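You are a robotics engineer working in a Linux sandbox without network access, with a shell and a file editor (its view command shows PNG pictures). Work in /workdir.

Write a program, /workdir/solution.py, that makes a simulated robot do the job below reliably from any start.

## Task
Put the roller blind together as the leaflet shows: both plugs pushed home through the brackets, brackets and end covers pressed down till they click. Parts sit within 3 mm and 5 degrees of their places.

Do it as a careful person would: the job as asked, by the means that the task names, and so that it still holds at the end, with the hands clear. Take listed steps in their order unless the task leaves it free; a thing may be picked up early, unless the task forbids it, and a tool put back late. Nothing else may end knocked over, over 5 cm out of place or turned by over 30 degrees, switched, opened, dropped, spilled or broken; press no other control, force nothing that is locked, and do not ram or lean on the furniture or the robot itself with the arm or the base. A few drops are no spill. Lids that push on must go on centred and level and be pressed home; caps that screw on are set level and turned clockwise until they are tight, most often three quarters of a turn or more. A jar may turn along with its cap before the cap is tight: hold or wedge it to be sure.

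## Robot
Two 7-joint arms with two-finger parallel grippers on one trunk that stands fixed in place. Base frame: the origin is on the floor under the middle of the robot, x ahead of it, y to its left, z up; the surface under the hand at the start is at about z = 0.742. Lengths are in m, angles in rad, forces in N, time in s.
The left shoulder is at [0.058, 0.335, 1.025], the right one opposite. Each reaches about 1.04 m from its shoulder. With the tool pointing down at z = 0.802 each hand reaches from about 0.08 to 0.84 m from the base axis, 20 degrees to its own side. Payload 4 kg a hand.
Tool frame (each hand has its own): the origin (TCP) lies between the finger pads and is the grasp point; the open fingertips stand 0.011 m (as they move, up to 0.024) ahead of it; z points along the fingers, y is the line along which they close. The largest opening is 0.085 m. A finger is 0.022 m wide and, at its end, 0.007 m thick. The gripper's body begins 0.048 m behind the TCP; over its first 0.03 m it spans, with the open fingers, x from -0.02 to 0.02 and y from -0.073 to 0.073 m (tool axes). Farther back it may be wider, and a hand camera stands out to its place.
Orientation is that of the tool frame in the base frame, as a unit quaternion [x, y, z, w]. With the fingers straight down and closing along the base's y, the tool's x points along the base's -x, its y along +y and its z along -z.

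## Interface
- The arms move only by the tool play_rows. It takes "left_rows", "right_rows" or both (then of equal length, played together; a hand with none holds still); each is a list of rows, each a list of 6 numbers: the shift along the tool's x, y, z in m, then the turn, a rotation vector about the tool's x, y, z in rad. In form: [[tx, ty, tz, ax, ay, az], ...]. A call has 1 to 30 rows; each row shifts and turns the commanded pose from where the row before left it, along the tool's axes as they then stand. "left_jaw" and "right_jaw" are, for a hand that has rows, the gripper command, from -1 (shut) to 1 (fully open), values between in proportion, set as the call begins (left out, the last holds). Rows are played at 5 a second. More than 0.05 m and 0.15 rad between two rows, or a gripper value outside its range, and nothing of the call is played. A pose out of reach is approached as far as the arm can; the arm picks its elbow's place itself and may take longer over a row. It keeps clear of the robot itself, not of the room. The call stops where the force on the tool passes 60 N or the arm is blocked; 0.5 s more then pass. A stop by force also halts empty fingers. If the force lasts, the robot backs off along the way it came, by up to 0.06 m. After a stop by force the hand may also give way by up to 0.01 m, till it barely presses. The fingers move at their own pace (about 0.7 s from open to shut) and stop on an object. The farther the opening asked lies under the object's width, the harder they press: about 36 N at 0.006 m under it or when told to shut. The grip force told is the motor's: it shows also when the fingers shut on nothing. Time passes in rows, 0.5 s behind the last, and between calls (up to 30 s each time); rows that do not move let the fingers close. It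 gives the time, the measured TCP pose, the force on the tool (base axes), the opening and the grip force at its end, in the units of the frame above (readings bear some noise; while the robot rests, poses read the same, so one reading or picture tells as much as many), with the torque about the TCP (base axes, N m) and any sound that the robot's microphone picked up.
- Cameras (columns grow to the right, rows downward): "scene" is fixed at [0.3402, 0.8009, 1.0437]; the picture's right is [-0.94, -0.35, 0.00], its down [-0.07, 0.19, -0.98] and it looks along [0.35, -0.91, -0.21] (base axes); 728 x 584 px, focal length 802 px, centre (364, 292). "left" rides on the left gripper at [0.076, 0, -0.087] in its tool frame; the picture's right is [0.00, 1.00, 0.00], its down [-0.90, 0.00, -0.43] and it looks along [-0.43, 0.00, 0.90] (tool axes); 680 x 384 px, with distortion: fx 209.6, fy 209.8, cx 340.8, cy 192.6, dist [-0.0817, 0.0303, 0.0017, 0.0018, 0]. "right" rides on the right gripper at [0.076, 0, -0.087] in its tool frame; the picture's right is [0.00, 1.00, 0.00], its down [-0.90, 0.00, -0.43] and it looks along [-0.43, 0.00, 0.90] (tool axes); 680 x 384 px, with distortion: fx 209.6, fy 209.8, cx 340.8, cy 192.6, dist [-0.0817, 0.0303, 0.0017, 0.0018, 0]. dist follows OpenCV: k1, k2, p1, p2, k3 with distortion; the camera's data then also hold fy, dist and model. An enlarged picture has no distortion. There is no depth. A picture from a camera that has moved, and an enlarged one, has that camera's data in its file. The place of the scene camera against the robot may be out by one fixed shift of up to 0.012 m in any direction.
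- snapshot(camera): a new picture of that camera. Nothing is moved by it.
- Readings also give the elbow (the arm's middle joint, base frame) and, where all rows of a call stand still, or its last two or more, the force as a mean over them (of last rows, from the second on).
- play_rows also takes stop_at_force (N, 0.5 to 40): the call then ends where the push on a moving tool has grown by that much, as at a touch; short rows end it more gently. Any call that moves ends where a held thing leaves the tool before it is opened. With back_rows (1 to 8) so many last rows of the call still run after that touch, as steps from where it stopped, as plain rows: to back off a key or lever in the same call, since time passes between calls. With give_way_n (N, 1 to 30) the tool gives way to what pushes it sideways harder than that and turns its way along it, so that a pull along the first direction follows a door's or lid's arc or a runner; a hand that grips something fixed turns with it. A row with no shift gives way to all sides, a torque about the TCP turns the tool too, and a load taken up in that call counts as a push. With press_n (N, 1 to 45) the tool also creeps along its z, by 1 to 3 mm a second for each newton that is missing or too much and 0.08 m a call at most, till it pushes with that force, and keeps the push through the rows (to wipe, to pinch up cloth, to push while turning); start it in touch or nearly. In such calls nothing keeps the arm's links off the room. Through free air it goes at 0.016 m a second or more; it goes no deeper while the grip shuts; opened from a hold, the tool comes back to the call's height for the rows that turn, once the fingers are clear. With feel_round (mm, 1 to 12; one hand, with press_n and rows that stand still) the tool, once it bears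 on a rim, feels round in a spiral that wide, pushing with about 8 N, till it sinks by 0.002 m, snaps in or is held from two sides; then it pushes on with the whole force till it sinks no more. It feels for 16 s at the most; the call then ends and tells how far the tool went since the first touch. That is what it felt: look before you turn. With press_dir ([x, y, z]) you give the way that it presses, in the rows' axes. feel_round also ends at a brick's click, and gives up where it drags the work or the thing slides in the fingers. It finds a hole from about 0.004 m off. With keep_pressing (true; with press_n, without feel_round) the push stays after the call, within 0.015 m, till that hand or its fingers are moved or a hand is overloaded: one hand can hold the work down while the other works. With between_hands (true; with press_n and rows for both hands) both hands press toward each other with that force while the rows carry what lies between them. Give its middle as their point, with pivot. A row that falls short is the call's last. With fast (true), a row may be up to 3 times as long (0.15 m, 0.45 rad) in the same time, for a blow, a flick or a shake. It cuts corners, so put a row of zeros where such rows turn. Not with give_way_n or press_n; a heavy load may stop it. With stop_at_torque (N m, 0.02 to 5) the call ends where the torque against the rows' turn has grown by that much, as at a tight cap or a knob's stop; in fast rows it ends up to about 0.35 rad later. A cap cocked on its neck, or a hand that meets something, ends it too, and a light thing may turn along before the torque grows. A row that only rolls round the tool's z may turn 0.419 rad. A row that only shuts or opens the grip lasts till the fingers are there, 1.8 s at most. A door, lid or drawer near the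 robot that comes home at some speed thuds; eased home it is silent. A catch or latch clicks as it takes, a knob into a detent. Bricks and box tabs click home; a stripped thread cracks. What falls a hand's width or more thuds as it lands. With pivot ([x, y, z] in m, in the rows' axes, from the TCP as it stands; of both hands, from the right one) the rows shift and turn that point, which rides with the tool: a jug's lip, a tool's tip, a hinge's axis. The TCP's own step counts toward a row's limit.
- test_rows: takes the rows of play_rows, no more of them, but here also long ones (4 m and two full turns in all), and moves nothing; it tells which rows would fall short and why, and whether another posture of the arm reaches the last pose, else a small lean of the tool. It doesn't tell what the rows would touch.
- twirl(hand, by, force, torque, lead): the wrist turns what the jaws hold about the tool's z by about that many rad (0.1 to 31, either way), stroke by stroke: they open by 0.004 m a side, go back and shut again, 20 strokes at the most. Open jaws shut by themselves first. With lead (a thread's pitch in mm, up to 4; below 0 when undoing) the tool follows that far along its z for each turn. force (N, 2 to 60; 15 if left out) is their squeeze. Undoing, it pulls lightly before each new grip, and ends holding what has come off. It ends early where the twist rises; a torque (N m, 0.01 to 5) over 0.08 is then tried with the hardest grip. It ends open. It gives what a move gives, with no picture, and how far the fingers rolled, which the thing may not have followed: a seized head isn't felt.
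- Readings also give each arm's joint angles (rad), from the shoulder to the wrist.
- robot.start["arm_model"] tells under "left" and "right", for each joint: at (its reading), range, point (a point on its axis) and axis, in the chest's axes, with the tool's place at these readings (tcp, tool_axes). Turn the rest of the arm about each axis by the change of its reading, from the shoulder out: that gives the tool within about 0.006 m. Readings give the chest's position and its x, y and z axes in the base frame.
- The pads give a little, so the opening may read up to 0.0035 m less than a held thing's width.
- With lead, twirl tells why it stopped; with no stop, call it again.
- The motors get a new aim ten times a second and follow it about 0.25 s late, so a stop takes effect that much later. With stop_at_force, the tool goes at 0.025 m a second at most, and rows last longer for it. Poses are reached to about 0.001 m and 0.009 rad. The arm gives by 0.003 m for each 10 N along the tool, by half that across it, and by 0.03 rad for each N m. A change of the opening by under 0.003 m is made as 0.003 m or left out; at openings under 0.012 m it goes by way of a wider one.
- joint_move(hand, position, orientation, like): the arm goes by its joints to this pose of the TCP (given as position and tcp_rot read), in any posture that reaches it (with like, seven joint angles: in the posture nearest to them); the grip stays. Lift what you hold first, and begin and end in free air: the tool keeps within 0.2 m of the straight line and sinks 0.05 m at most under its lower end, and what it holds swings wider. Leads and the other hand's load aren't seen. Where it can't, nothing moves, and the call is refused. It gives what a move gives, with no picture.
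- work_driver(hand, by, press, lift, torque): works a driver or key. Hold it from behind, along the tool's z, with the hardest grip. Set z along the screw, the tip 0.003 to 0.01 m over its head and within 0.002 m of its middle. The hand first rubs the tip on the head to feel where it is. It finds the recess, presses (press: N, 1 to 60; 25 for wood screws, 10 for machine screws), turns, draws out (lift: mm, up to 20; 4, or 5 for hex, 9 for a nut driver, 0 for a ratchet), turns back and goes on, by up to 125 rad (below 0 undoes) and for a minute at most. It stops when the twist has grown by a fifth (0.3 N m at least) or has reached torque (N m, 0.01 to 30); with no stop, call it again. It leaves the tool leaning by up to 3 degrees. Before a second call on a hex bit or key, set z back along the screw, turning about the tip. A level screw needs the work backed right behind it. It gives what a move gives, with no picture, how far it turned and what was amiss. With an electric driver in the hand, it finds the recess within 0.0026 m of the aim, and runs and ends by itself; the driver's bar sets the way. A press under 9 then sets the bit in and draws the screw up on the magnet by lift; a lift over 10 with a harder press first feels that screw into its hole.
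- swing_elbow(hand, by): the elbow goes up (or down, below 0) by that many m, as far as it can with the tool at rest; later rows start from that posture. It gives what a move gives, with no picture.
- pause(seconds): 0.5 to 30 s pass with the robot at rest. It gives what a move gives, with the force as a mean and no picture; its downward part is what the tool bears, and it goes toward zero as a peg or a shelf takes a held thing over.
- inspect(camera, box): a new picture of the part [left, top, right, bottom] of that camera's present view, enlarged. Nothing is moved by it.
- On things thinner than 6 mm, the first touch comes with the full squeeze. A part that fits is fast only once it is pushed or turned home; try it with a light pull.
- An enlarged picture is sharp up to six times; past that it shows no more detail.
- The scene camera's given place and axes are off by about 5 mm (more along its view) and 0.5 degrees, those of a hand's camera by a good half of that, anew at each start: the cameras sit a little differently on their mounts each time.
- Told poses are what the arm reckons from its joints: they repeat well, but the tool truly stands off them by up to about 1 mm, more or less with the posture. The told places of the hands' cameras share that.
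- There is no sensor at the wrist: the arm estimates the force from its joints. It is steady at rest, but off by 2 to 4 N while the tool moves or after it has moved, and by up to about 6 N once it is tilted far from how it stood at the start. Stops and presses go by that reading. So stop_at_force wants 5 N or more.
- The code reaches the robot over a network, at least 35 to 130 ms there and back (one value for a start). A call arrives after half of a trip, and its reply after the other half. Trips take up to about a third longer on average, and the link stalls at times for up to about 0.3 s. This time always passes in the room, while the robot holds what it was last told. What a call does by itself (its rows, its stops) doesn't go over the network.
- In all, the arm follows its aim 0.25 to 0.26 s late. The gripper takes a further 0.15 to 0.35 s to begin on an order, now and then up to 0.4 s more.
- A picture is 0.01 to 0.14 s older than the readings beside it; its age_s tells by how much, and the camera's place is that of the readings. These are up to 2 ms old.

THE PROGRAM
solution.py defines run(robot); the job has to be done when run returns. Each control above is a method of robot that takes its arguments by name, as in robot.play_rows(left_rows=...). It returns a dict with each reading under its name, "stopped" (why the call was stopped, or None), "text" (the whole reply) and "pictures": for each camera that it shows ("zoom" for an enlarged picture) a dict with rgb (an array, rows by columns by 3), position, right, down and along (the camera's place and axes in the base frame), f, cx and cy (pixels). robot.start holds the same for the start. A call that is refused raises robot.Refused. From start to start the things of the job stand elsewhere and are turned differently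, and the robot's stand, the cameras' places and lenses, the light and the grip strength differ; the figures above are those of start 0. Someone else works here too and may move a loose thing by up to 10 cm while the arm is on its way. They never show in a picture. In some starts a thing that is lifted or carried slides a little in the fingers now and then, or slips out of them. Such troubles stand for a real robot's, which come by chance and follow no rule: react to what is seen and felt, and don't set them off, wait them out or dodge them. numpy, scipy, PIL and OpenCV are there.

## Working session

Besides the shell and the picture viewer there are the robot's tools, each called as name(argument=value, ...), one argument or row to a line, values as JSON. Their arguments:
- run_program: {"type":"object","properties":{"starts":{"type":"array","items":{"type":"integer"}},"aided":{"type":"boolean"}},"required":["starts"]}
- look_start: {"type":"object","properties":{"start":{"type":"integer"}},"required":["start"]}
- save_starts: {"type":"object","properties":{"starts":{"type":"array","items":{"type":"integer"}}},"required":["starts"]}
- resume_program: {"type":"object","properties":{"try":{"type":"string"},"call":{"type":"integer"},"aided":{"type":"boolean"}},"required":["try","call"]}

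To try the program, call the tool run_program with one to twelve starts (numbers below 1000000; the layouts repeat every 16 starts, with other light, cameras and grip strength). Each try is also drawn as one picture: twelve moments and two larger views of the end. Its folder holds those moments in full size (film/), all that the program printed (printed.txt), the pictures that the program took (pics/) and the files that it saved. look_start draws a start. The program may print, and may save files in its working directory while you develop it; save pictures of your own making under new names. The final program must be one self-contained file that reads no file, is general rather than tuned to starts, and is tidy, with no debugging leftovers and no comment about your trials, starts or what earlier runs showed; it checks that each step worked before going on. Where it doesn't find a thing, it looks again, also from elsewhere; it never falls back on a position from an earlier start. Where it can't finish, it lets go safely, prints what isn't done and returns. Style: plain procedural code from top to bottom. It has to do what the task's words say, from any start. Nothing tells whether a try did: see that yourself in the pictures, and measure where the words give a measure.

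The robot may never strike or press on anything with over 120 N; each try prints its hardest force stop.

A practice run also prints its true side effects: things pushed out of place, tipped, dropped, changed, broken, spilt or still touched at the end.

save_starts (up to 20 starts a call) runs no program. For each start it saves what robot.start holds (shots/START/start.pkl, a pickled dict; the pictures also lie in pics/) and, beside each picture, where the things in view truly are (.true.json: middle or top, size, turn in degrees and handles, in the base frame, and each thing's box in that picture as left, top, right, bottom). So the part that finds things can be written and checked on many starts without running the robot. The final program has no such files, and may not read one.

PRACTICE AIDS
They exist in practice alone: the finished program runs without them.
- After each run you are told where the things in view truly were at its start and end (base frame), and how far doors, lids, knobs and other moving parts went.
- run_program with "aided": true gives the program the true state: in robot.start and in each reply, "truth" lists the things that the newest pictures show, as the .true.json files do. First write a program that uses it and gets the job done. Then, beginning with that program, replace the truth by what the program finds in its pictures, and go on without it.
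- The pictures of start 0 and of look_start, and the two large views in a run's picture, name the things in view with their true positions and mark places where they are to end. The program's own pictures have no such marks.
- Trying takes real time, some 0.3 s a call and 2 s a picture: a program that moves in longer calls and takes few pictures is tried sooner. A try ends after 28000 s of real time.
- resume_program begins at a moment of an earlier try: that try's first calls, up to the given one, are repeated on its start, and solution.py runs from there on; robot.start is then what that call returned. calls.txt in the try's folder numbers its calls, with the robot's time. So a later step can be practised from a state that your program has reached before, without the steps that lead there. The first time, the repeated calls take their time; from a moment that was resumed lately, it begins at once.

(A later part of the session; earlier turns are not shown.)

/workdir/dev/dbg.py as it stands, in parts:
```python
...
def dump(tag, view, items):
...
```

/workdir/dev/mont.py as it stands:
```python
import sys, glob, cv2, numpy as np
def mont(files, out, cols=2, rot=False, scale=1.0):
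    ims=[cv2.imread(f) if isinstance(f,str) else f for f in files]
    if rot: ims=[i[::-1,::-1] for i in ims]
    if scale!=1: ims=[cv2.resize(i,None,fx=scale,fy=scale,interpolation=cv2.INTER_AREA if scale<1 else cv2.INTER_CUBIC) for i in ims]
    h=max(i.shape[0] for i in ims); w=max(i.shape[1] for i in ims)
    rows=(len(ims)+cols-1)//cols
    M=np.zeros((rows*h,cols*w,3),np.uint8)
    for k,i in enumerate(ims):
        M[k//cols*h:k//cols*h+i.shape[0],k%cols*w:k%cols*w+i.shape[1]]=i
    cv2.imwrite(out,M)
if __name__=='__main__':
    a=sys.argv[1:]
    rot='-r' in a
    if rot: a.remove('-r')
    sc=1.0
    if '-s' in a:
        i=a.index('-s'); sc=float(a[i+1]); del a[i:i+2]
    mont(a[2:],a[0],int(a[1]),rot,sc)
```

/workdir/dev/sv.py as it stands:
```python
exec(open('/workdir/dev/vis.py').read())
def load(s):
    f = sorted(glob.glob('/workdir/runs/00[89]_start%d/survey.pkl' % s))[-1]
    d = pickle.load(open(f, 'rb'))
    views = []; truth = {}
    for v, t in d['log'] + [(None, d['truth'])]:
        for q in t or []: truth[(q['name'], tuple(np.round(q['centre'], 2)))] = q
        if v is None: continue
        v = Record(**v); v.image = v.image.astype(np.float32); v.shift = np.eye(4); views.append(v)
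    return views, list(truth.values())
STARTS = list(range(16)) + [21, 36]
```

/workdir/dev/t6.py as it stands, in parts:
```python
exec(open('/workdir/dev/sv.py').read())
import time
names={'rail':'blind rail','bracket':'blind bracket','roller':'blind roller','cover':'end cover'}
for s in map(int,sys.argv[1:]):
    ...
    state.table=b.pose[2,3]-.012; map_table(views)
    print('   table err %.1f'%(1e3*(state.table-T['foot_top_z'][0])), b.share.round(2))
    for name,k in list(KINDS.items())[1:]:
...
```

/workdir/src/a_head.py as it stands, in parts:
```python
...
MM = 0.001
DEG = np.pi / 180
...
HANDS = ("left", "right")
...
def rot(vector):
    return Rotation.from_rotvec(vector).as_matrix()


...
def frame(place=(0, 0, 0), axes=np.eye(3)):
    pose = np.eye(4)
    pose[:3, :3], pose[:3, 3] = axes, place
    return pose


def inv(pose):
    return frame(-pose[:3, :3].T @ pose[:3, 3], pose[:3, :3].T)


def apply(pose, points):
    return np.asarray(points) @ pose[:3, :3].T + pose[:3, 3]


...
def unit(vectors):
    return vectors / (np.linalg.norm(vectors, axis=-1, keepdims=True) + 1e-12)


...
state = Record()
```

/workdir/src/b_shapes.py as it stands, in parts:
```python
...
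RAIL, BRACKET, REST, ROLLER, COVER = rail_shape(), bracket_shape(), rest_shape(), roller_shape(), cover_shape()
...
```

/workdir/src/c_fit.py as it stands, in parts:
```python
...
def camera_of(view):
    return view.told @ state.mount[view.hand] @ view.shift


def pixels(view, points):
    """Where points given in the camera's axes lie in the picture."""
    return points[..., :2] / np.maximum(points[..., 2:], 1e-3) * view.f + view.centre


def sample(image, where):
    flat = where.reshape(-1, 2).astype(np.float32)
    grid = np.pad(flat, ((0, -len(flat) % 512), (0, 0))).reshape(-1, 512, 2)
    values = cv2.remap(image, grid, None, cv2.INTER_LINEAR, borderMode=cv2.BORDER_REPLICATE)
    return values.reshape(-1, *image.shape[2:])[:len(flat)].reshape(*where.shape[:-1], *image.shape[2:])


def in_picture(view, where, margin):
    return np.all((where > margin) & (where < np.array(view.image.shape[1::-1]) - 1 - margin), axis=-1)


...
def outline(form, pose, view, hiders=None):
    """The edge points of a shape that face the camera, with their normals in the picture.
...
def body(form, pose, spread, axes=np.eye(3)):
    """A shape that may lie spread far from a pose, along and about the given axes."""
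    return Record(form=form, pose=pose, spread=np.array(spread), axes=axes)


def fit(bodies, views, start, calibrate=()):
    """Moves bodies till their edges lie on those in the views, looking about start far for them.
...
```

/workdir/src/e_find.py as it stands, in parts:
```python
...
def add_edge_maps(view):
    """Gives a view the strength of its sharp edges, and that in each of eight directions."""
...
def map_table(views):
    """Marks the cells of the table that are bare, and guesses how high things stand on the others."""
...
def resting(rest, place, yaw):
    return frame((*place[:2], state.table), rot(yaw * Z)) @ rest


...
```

```bash
cd /workdir; cat > dev/t7.py <<'EOF'
exec(open('/workdir/dev/sv.py').read())
names={'rail':'blind rail','bracket':'blind bracket','roller':'blind roller','cover':'end cover'}
out={}
for s in STARTS:
    views,truth=load(s); state.mount = {h: np.eye(4) for h in HANDS}
    T=[t for t in truth if t['name']=='blind rail'][0]
    state.table=T['foot_top_z'][0]
    for v in views: add_edge_maps(v)
    b=fit([body(RAIL,frame(np.array(T['centre'])+.003*Z,rot(T['yaw']*DEG*Z)),[.001,.001,.001,.001,.001,.01])],views,6*MM,HANDS)
    map_table(views); G={}
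    for name,k in KINDS.items():
        for t in truth:
            if t['name']!=names.get(name,name): continue
            if name=='cover':
                rest=k.rests[0][0] if t['tilt']>45 else k.rests[1][0]
                ps=[resting(rest,t['centre'],t['yaw']*DEG+j*np.pi/2) for j in range(4)]
            else: ps=[resting(k.rests[0][0],t['centre'],t['yaw']*DEG)]
            r=max((fit([body(k.form,p,np.array(ON_TABLE)*[.3,.3,2,1,1,.3])],views,2.5*MM) for p in ps),key=lambda b:b.share)
            G.setdefault(name,[]).append(r)
    out[s]=dict(mount=dict(state.mount),table=state.table,poses={n:[(r.pose,r.share) for r in g] for n,g in G.items()})
    line=''
    for hand in HANDS:
        vs=[v for v in views if v.hand==hand]
        for v in vs: v.shift=np.eye(4)
        pts=np.c_[MAP[state.room>.01],np.full((state.room>.01).sum(),state.table)]
        tc=[]
        for v in vs:
            w=pixels(v,apply(inv(camera_of(v)),pts)); tc.append(sample(v.image,w[in_picture(v,w,3)]))
        line='%2d %s table %s'%(s,hand[0],np.median(np.vstack(tc),0))
        for name,g in G.items():
            c=[]
            for r in g:
                for v in vs:
                    e=outline(KINDS[name].form,r.pose,v,v.hiders)
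                    if len(e.index)<20: continue
                    f=KINDS[name].form; inner=f.points[e.index]-1.5*MM*unit(f.first+f.second)[e.index]
                    c.append(sample(v.image,pixels(v,apply(inv(camera_of(v))@r.pose,inner))))
            if c: line+=' %s %s'%(name[:4],np.median(np.vstack(c),0))
        print(line.replace('  ',' ').replace('[ ','['))
    print('      shares',{n[:4]:[round(float(r.share),2) for r in g] for n,g in G.items()})
pickle.dump(out,open('/workdir/dev/gt.pkl','wb'))
EOF
python3 dev/t7.py
```

```text
 0 l table [4.65 -0.59 -0.14] rail [4.83 -0.26 -0.13] brac [4.11 -0.23 -0.1 ] roll [4.42 0.09 -0.26] spri [4.23 -2.45 0.71] cove [4.58 -0.27 -0.13]
 0 r table [4.95 -0.69 -0.08] rail [4.9 -0.27 -0.11] brac [4.35 -0.36 -0.03] roll [4.83 0.26 -0.27] idle [4.88 -0.42 -0.11] cove [5.07 -0.26 -0.11]
      shares {'rail': [0.82], 'brac': [0.7, 0.7], 'roll': [0.91], 'spri': [0.69], 'idle': [0.36], 'cove': [0.9, 0.88]}
 1 l table [4.93 -0.64 -0.13] rail [4.81 -0.04 -0.18] brac [4.05 -0.04 -0.13] roll [4.62 0.35 -0.34] spri [4.26 -2.48 0.57]
 1 r table [4.98 -0.98 0.09] rail [4.94 -0.3  0.01] brac [3.96 -0.62 0.14] roll [4.71 0.08 -0.12] idle [4.96 -0.84 0.07] cove [5.05 -0.33 0.03]
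      shares {'rail': [0.79], 'brac': [0.55, 0.66], 'roll': [0.9], 'spri': [0.76], 'idle': [0.29], 'cove': [0.94, 0.89]}
 2 l table [4.88 -1.01 0.21] rail [4.92 -0.32 0.1 ] brac [4.26 -0.25 0.1 ] roll [4.6  0.09 -0.03] spri [4.3 -2.04 1.11] cove [5.02 -0.33 0.09]
 2 r table [4.9 -1.19 0.28] rail [4.79 -0.44 0.12] roll [4.74 0.02 -0.01] idle [4.8 -0.53 0.16] cove [4.94 -0.4  0.12]
      shares {'rail': [0.79], 'brac': [0.76, 0.65], 'roll': [0.91], 'spri': [0.74], 'idle': [0.26], 'cove': [0.87, 0.9]}
 3 l table [4.99 -0.83 0.16] rail [4.68 -0.33 0.04] brac [4.07 -0.29 0.06] roll [4.55 0.08 -0.14] spri [4.29 -3.32 1.11]
 3 r table [4.98 -0.85 0.17] rail [4.59 -0.38 0.04] roll [4.45 0.07 -0.15] idle [4.57 -0.56 0.06] cove [5.01 -0.44 0.05]
      shares {'rail': [0.72], 'brac': [0.66, 0.69], 'roll': [0.92], 'spri': [0.65], 'idle': [0.3], 'cove': [0.85, 0.88]}
 4 l table [4.91 -0.7  0.14] rail [4.94 -0.23 0.03] brac [4.31 -0.28 0.09] roll [4.62 0.15 -0.1 ] spri [4.27 -2.22 1.01] cove [4.84 -0.33 0.07]
 4 r table [4.94 -0.8  0.18] rail [4.66 -0.31 0.05] brac [4.42 -0.37 0.13] roll [4.6  0.13 -0.09] idle [4.91 -0.61 0.16] cove [5.14 -0.26 0.07]
      shares {'rail': [0.75], 'brac': [0.67, 0.69], 'roll': [0.94], 'spri': [0.79], 'idle': [0.21], 'cove': [0.89, 0.91]}
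 5 l table [4.85 -0.71 0.36] rail [4.7 -0.32 0.28] brac [3.88 -0.34 0.27] roll [4.49 0.12 0.08] spri [4.18 -2.14 1.04] cove [4.56 -0.52 0.31]
 5 r table [5.02 -0.51 0.21] rail [4.76 -0.05 0.08] brac [4.08 -0.25 0.17] roll [4.67 0.21 -0.06] idle [4.94 -0.29 0.13] cove [4.95 -0.13 0.09]
      shares {'rail': [0.68], 'brac': [0.73, 0.65], 'roll': [0.92], 'spri': [0.81], 'idle': [0.31], 'cove': [0.83, 0.91]}
 6 l table [5.12 -1.37 0.15] rail [5.1 -0.5  0.03] brac [4.18 -0.52 0.07] roll [4.68 -0.04 -0.19] spri [4.57 -3.  0.89]
 6 r table [5.02 -1.31 0.08] rail [4.85 -0.35 -0.09] brac [4.24 -0.52 0.04] roll [4.77 0.11 -0.3 ] idle [4.82 -0.57 -0.04] cove [4.99 -0.38 -0.09]
      shares {'rail': [0.78], 'brac': [0.69, 0.66], 'roll': [0.92], 'spri': [0.71], 'idle': [0.31], 'cove': [0.74, 0.86]}
 7 l table [4.99 -1.29 0.1 ] rail [5.04 -0.42 0.05] brac [4.21 -0.42 0.07] roll [4.62 0.04 -0.12] spri [4.26 -2.77 0.82]
 7 r table [4.95 -1.18 0.03] rail [4.93 -0.16 -0.07] brac [4.24 -0.2 -0.05] roll [4.69 0.24 -0.22] idle [4.86 -0.64 -0.03] cove [4.98 -0.25 -0.07]
      shares {'rail': [0.77], 'brac': [0.69, 0.65], 'roll': [0.9], 'spri': [0.73], 'idle': [0.31], 'cove': [0.84, 0.9]}
 8 l table [4.61 -1.04 0.29] rail [4.66 -0.29 0.13] brac [3.96 -0.26 0.14] roll [4.38 0.24 -0.05] spri [4.25 -3.03 1.19] cove [4.97 -0.31 0.16]
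 8 r table [4.65 -1.3  0.4 ] rail [4.63 -0.52 0.22] roll [4.34 -0.17 0.11] idle [4.6 -0.63 0.27] cove [4.86 -0.51 0.25]
      shares {'rail': [0.74], 'brac': [0.69, 0.71], 'roll': [0.91], 'spri': [0.64], 'idle': [0.27], 'cove': [0.93, 0.88]}
 9 l table [4.98 -0.84 0.24] rail [4.91 -0.25 -0.02] brac [4.37 -0.49 0.11] roll [4.64 0.19 -0.2 ] spri [4.41 -2.2  0.92]
 9 r table [5.02 -0.82 0.25] rail [4.8 -0.28 -0. ] brac [4.32 -0.22 0.04] roll [4.72 0.28 -0.22] idle [4.61 -0.36 0.04] cove [4.95 -0.23 -0.01]
      shares {'rail': [0.7], 'brac': [0.58, 0.62], 'roll': [0.91], 'spri': [0.4], 'idle': [0.32], 'cove': [0.89, 0.92]}
10 l table [4.95 -0.6  0.24] rail [4.91 -0.25 0.08] brac [4.04 -0.11 0.02] roll [4.6  0.19 -0.14] spri [4.47 -3.03 0.9 ] cove [5.06 -0.32 0.08]
10 r table [4.97 -0.61 0.3 ] rail [4.84 -0.24 0.13] roll [4.55 0.06 -0.03] idle [4.91 -0.41 0.15] cove [4.94 -0.33 0.14]
      shares {'rail': [0.88], 'brac': [0.73, 0.81], 'roll': [0.9], 'spri': [0.81], 'idle': [0.29], 'cove': [0.88, 0.87]}
11 l table [4.6 -0.61 0.1 ] rail [4.84 -0.3  0.04] brac [3.94 -0.17 0.04] roll [4.37 0.27 -0.19] spri [4.06 -1.7  0.83]
11 r table [4.82 -0.69 0.15] rail [4.9 -0.25 0.06] brac [4.09 -0.44 0.16] roll [4.5  0.21 -0.13] idle [4.82 -0.39 0.13] cove [4.85 -0.3  0.08]
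      shares {'rail': [0.72], 'brac': [0.67, 0.73], 'roll': [0.91], 'spri': [0.89], 'idle': [0.33], 'cove': [0.87, 0.83]}
12 l table [4.98 -0.6  0.14] rail [5.02 -0.07 -0.01] brac [4.18 -0.03 -0.01] roll [4.64 0.37 -0.16] spri [4.34 -4.23 1.03] cove [4.53 -0.19 0.02]
12 r table [5.06 -0.65 0.15] rail [5.04 0.03 -0.05] brac [4.26 -0.02 -0.01] roll [4.71 0.47 -0.21] idle [4.99 -0.15 -0.01] cove [5.13 -0.01 -0.04]
      shares {'rail': [0.74], 'brac': [0.66, 0.61], 'roll': [0.91], 'spri': [0.58], 'idle': [0.26], 'cove': [0.95, 0.93]}
13 l table [4.84 -0.82 0.18] rail [5.01 -0.29 0.13] brac [4.02 -0.47 0.19] roll [4.54 0.11 0.01] spri [4.4 -2.22 1.07]
13 r table [4.87 -0.88 0.15] rail [4.84 -0.28 0.08] brac [4.24 -0.43 0.17] roll [4.58 0.21 -0.05] idle [4.87 -0.68 0.14] cove [4.92 -0.36 0.1 ]
      shares {'rail': [0.74], 'brac': [0.7, 0.69], 'roll': [0.91], 'spri': [0.78], 'idle': [0.26], 'cove': [0.88, 0.8]}
14 l table [4.84 -0.55 -0.01] rail [4.85 -0.14 -0.1 ] brac [4.13 -0.17 -0.04] roll [4.69 0.4 -0.3 ] spri [4.36 -3.05 0.84] cove [4.78 -0.2 -0.09]
14 r table [4.84 -0.74 0.1 ] rail [4.78 -0.23 -0.04] roll [4.6  0.31 -0.23] idle [4.8 -0.45 0.02] cove [5.04 -0.32 -0.01]
      shares {'rail': [0.73], 'brac': [0.63, 0.61], 'roll': [0.91], 'spri': [0.71], 'idle': [0.23], 'cove': [0.92, 0.84]}
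15 l table [4.84 -1.14 0.16] rail [4.97 -0.37 0.04] brac [4.18 -0.27 0.06] roll [4.79 0.14 -0.16] spri [4.45 -2.24 0.99] cove [4.84 -0.49 0.06]
15 r table [4.91 -1.31 0.18] rail [4.88 -0.32 0.01] roll [4.75 0.  -0.11] idle [4.92 -0.54 0.09] cove [5.12 -0.47 0.05]
      shares {'rail': [0.8], 'brac': [0.64, 0.67], 'roll': [0.91], 'spri': [0.79], 'idle': [0.34], 'cove': [0.92, 0.92]}
21 l table [2.98 -0.51 0.02] rail [3.01 -0.2  0. ] brac [2.65 -0.07 0.01] roll [2.97 0.16 -0.15] spri [2.71 -0.75 0.5 ] cove [2.84 -0.31 0.04]
21 r table [4.75 -1.23 0.1 ] rail [4.84 -0.24 0.01] brac [4.2 -0.26 0.05] roll [4.71 0.3 -0.22] idle [4.74 -0.67 0.06] cove [4.96 -0.36 0.04]
      shares {'rail': [0.76], 'brac': [0.64, 0.66], 'roll': [0.9], 'spri': [0.82], 'idle': [0.3], 'cove': [0.82, 0.89]}
36 l table [4.93 -0.74 0.18] rail [4.91 -0.43 0.05] brac [4.19 -0.45 0.11] roll [4.65 0.02 -0.12] spri [4.34 -2.82 0.78] cove [4.85 -0.41 0.07]
36 r table [4.88 -0.83 0.25] rail [4.78 -0.34 0.05] brac [4.2 -0.68 0.2 ] roll [4.48 0.01 -0.1 ] idle [4.81 -0.62 0.16] cove [5.03 -0.39 0.08]
      shares {'rail': [0.7], 'brac': [0.66, 0.63], 'roll': [0.94], 'spri': [0.76], 'idle': [0.26], 'cove': [0.88, 0.88]}
```

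```bash
cd /workdir; ls runs/009_start21/pics; python3 - <<'EOF'
import cv2,glob,numpy as np,json
import sys; sys.path.insert(0,'dev')
from mont import mont
fs=sorted(glob.glob('runs/009_start21/pics/*.png'))
ims=[]
for f in fs:
    im=cv2.imread(f); print(f[-14:],im.shape,im.mean(axis=(0,1)).round(1),im.max())
    if 'scene' not in f: ims.append(im)
mont(ims,'dev/m.png',3,scale=0.8)
for d in sorted(glob.glob('runs/00[89]_start*')):
    print(d[-7:],[int(cv2.imread(f).mean()) for f in sorted(glob.glob(d+'/pics/*.png'))])
EOF
```

```text
000_left.json
000_left.png
000_right.json
000_right.png
000_scene.json
000_scene.png
005_zoom.json
005_zoom.png
006_zoom.json
006_zoom.png
010_zoom.json
010_zoom.png
011_zoom.json
011_zoom.png
014_zoom.json
014_zoom.png
015_zoom.json
015_zoom.png
s/000_left.png (384, 680, 3) [6.  6.8 6.7] 30
/000_right.png (384, 680, 3) [77.2 84.7 87.9] 220
/000_scene.png (584, 728, 3) [ 91.2 101.2  97.9] 205
s/005_zoom.png (385, 680, 3) [5.4 7.3 7. ] 38
s/006_zoom.png (385, 680, 3) [69.2 93.5 97.2] 240
s/010_zoom.png (385, 680, 3) [5.7 8.2 8.1] 29
s/011_zoom.png (385, 680, 3) [ 84.9 115.8 120.7] 248
s/014_zoom.png (385, 680, 3) [6.8 9.3 9.3] 37
s/015_zoom.png (385, 680, 3) [ 84.6 115.7 120.8] 239
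_start0 [83, 112, 116, 83, 111, 84, 117, 92, 136]
_start1 [105, 90, 97, 101, 102, 109, 120, 126, 125]
start10 [91, 95, 101, 106, 100, 113, 117, 127, 114]
start11 [78, 87, 90, 82, 94, 83, 104, 74, 128]
_start2 [103, 87, 89, 93, 97, 108, 108, 114, 120]
_start3 [110, 95, 96, 97, 93, 118, 100, 112, 127]
_start4 [101, 98, 98, 109, 113, 117, 128, 114, 119]
_start5 [96, 88, 100, 81, 104, 104, 116, 105, 129]
_start6 [110, 92, 98, 128, 97, 137, 118, 134, 133]
_start7 [102, 93, 112, 101, 101, 122, 112, 124, 127]
_start8 [85, 73, 83, 78, 83, 86, 86, 94, 86]
_start9 [94, 100, 104, 97, 104, 111, 117, 113, 145]
start12 [86, 87, 106, 97, 87, 114, 118, 118, 134]
start13 [89, 90, 88, 85, 82, 102, 101, 107, 111]
start14 [86, 81, 90, 88, 87, 97, 99, 107, 109]
start15 [95, 97, 109, 94, 92, 104, 107, 107, 118]
start21 [6, 83, 96, 6, 86, 7, 107, 8, 107]
start36 [104, 93, 93, 105, 95, 118, 104, 124, 122]
```

View /workdir/dev/m.png

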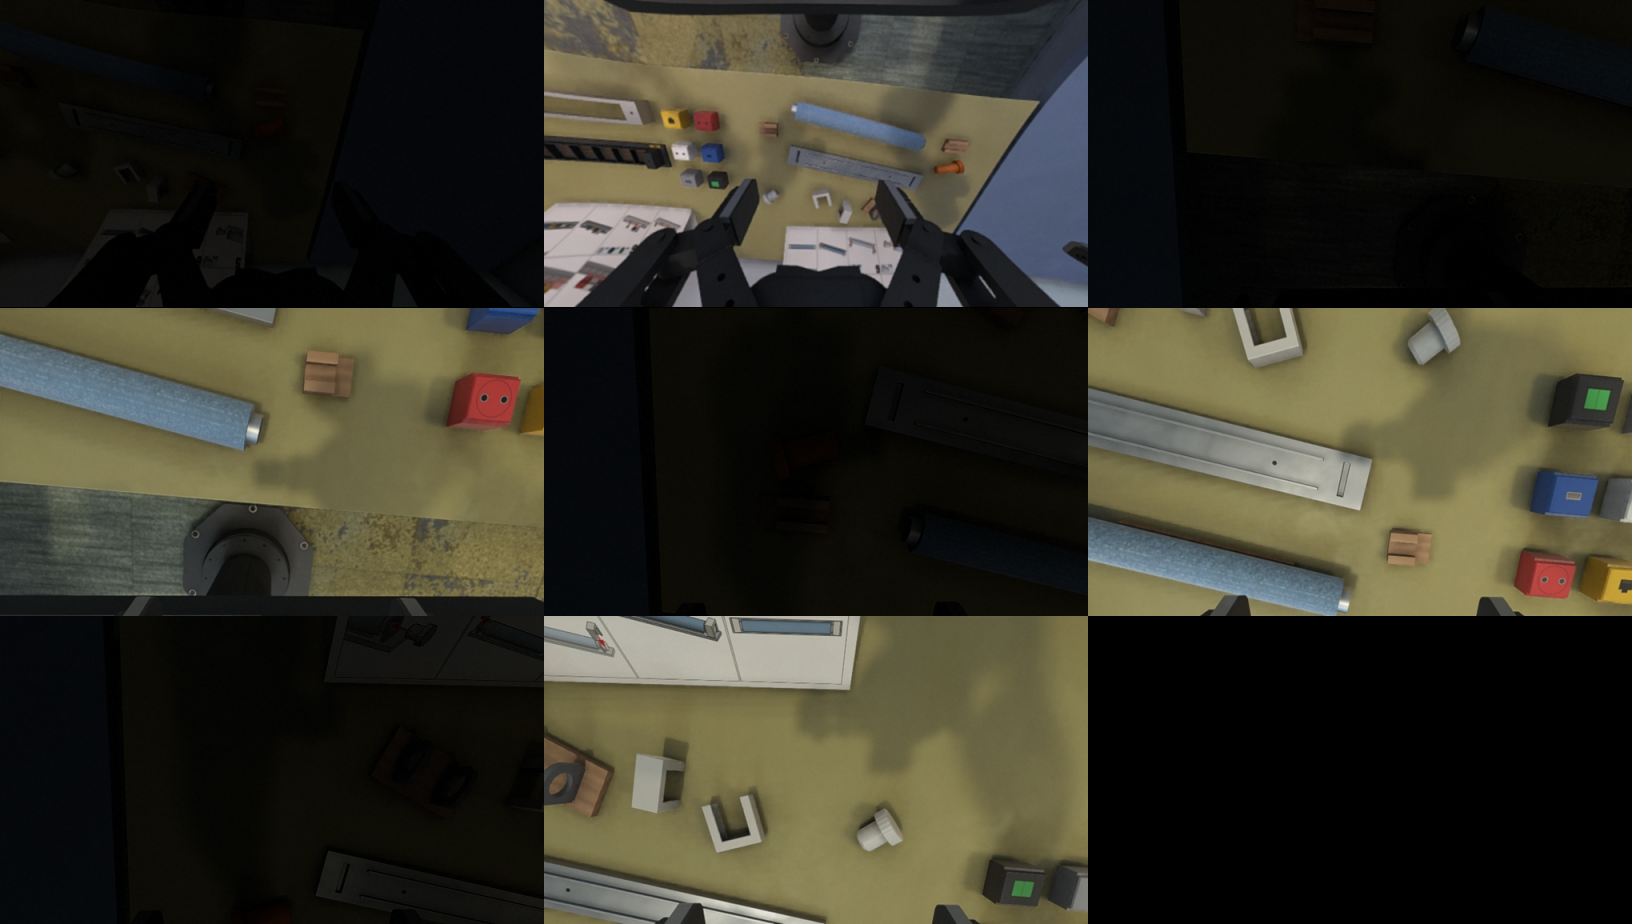

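save_starts(
  starts=[16,17,18,19,20,22,23,24,25,26,27,28,29,30,31,32,33,34,35,37],
)

```text
shots/16: start.pkl, pics/000_scene.true.json, pics/000_right.true.json, pics/000_left.true.json
shots/17: start.pkl, pics/000_scene.true.json, pics/000_right.true.json, pics/000_left.true.json
shots/18: start.pkl, pics/000_scene.true.json, pics/000_right.true.json, pics/000_left.true.json
shots/19: start.pkl, pics/000_scene.true.json, pics/000_right.true.json, pics/000_left.true.json
shots/20: start.pkl, pics/000_scene.true.json, pics/000_right.true.json, pics/000_left.true.json
shots/22: start.pkl, pics/000_scene.true.json, pics/000_right.true.json, pics/000_left.true.json
shots/23: start.pkl, pics/000_scene.true.json, pics/000_right.true.json, pics/000_left.true.json
shots/24: start.pkl, pics/000_scene.true.json, pics/000_right.true.json, pics/000_left.true.json
shots/25: start.pkl, pics/000_scene.true.json, pics/000_right.true.json, pics/000_left.true.json
shots/26: start.pkl, pics/000_scene.true.json, pics/000_right.true.json, pics/000_left.true.json
shots/27: start.pkl, pics/000_scene.true.json, pics/000_right.true.json, pics/000_left.true.json
shots/28: start.pkl, pics/000_scene.true.json, pics/000_right.true.json, pics/000_left.true.json
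shots/29: start.pkl, pics/000_scene.true.json, pics/000_right.true.json, pics/000_left.true.json
shots/30: start.pkl, pics/000_scene.true.json, pics/000_right.true.json, pics/000_left.true.json
shots/31: start.pkl, pics/000_scene.true.json, pics/000_right.true.json, pics/000_left.true.json
shots/32: start.pkl, pics/000_scene.true.json, pics/000_right.true.json, pics/000_left.true.json
shots/33: start.pkl, pics/000_scene.true.json, pics/000_right.true.json, pics/000_left.true.json
shots/34: start.pkl, pics/000_scene.true.json, pics/000_right.true.json, pics/000_left.true.json
shots/35: start.pkl, pics/000_scene.true.json, pics/000_right.true.json, pics/000_left.true.json
shots/37: start.pkl, pics/000_scene.true.json, pics/000_right.true.json, pics/000_left.true.json
```

save_starts(
  starts=[38,39,40,41,42,43,44,45,46,47,48,49,50,51,52,53,54,55,56,57],
)

```text
shots/38: start.pkl, pics/000_scene.true.json, pics/000_right.true.json, pics/000_left.true.json
shots/39: start.pkl, pics/000_scene.true.json, pics/000_right.true.json, pics/000_left.true.json
shots/40: start.pkl, pics/000_scene.true.json, pics/000_right.true.json, pics/000_left.true.json
shots/41: start.pkl, pics/000_scene.true.json, pics/000_right.true.json, pics/000_left.true.json
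shots/42: start.pkl, pics/000_scene.true.json, pics/000_right.true.json, pics/000_left.true.json
shots/43: start.pkl, pics/000_scene.true.json, pics/000_right.true.json, pics/000_left.true.json
shots/44: start.pkl, pics/000_scene.true.json, pics/000_right.true.json, pics/000_left.true.json
shots/45: start.pkl, pics/000_scene.true.json, pics/000_right.true.json, pics/000_left.true.json
shots/46: start.pkl, pics/000_scene.true.json, pics/000_right.true.json, pics/000_left.true.json
shots/47: start.pkl, pics/000_scene.true.json, pics/000_right.true.json, pics/000_left.true.json
shots/48: start.pkl, pics/000_scene.true.json, pics/000_right.true.json, pics/000_left.true.json
shots/49: start.pkl, pics/000_scene.true.json, pics/000_right.true.json, pics/000_left.true.json
shots/50: start.pkl, pics/000_scene.true.json, pics/000_right.true.json, pics/000_left.true.json
shots/51: start.pkl, pics/000_scene.true.json, pics/000_right.true.json, pics/000_left.true.json
shots/52: start.pkl, pics/000_scene.true.json, pics/000_right.true.json, pics/000_left.true.json
shots/53: start.pkl, pics/000_scene.true.json, pics/000_right.true.json, pics/000_left.true.json
shots/54: start.pkl, pics/000_scene.true.json, pics/000_right.true.json, pics/000_left.true.json
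shots/55: start.pkl, pics/000_scene.true.json, pics/000_right.true.json, pics/000_left.true.json
shots/56: start.pkl, pics/000_scene.true.json, pics/000_right.true.json, pics/000_left.true.json
shots/57: start.pkl, pics/000_scene.true.json, pics/000_right.true.json, pics/000_left.true.json
```

save_starts(
  starts=[58,59,60,61,62,63,64,65,66,67,68,69,70,71,72,73,74,75,76,77],
)

```text
shots/58: start.pkl, pics/000_scene.true.json, pics/000_right.true.json, pics/000_left.true.json
shots/59: start.pkl, pics/000_scene.true.json, pics/000_right.true.json, pics/000_left.true.json
shots/60: start.pkl, pics/000_scene.true.json, pics/000_right.true.json, pics/000_left.true.json
shots/61: start.pkl, pics/000_scene.true.json, pics/000_right.true.json, pics/000_left.true.json
shots/62: start.pkl, pics/000_scene.true.json, pics/000_right.true.json, pics/000_left.true.json
shots/63: start.pkl, pics/000_scene.true.json, pics/000_right.true.json, pics/000_left.true.json
shots/64: start.pkl, pics/000_scene.true.json, pics/000_right.true.json, pics/000_left.true.json
shots/65: start.pkl, pics/000_scene.true.json, pics/000_right.true.json, pics/000_left.true.json
shots/66: start.pkl, pics/000_scene.true.json, pics/000_right.true.json, pics/000_left.true.json
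shots/67: start.pkl, pics/000_scene.true.json, pics/000_right.true.json, pics/000_left.true.json
shots/68: start.pkl, pics/000_scene.true.json, pics/000_right.true.json, pics/000_left.true.json
shots/69: start.pkl, pics/000_scene.true.json, pics/000_right.true.json, pics/000_left.true.json
shots/70: start.pkl, pics/000_scene.true.json, pics/000_right.true.json, pics/000_left.true.json
shots/71: start.pkl, pics/000_scene.true.json, pics/000_right.true.json, pics/000_left.true.json
shots/72: start.pkl, pics/000_scene.true.json, pics/000_right.true.json, pics/000_left.true.json
shots/73: start.pkl, pics/000_scene.true.json, pics/000_right.true.json, pics/000_left.true.json
shots/74: start.pkl, pics/000_scene.true.json, pics/000_right.true.json, pics/000_left.true.json
shots/75: start.pkl, pics/000_scene.true.json, pics/000_right.true.json, pics/000_left.true.json
shots/76: start.pkl, pics/000_scene.true.json, pics/000_right.true.json, pics/000_left.true.json
shots/77: start.pkl, pics/000_scene.true.json, pics/000_right.true.json, pics/000_left.true.json
```

```bash
cd /workdir; python3 - <<'EOF'
import cv2,glob,numpy as np,json
import sys; sys.path.insert(0,'dev')
from mont import mont
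ims=[];odd=[]
for s in range(78):
    if s in (21,36): continue
    row=[]
    for c in ('left','right','scene'):
        im=cv2.imread('shots/%d/pics/000_%s.png'%(s,c)); g=im.mean(2)
        sharp=np.percentile(np.abs(cv2.Laplacian(cv2.GaussianBlur(g,(0,0),0.7),cv2.CV_64F)),99)/g.mean()
        if g.mean()<55 or g.mean()>140 or sharp<0.06: odd.append((s,c,round(g.mean(),1),round(sharp,3)))
        if c!='scene':
            t=cv2.resize(im,(160,90),interpolation=cv2.INTER_AREA); cv2.putText(t,str(s),(2,12),0,.45,(0,0,255),1); ims.append(t)
print(odd)
mont(ims,'dev/m.png',12)
EOF
```

```text
[]
```

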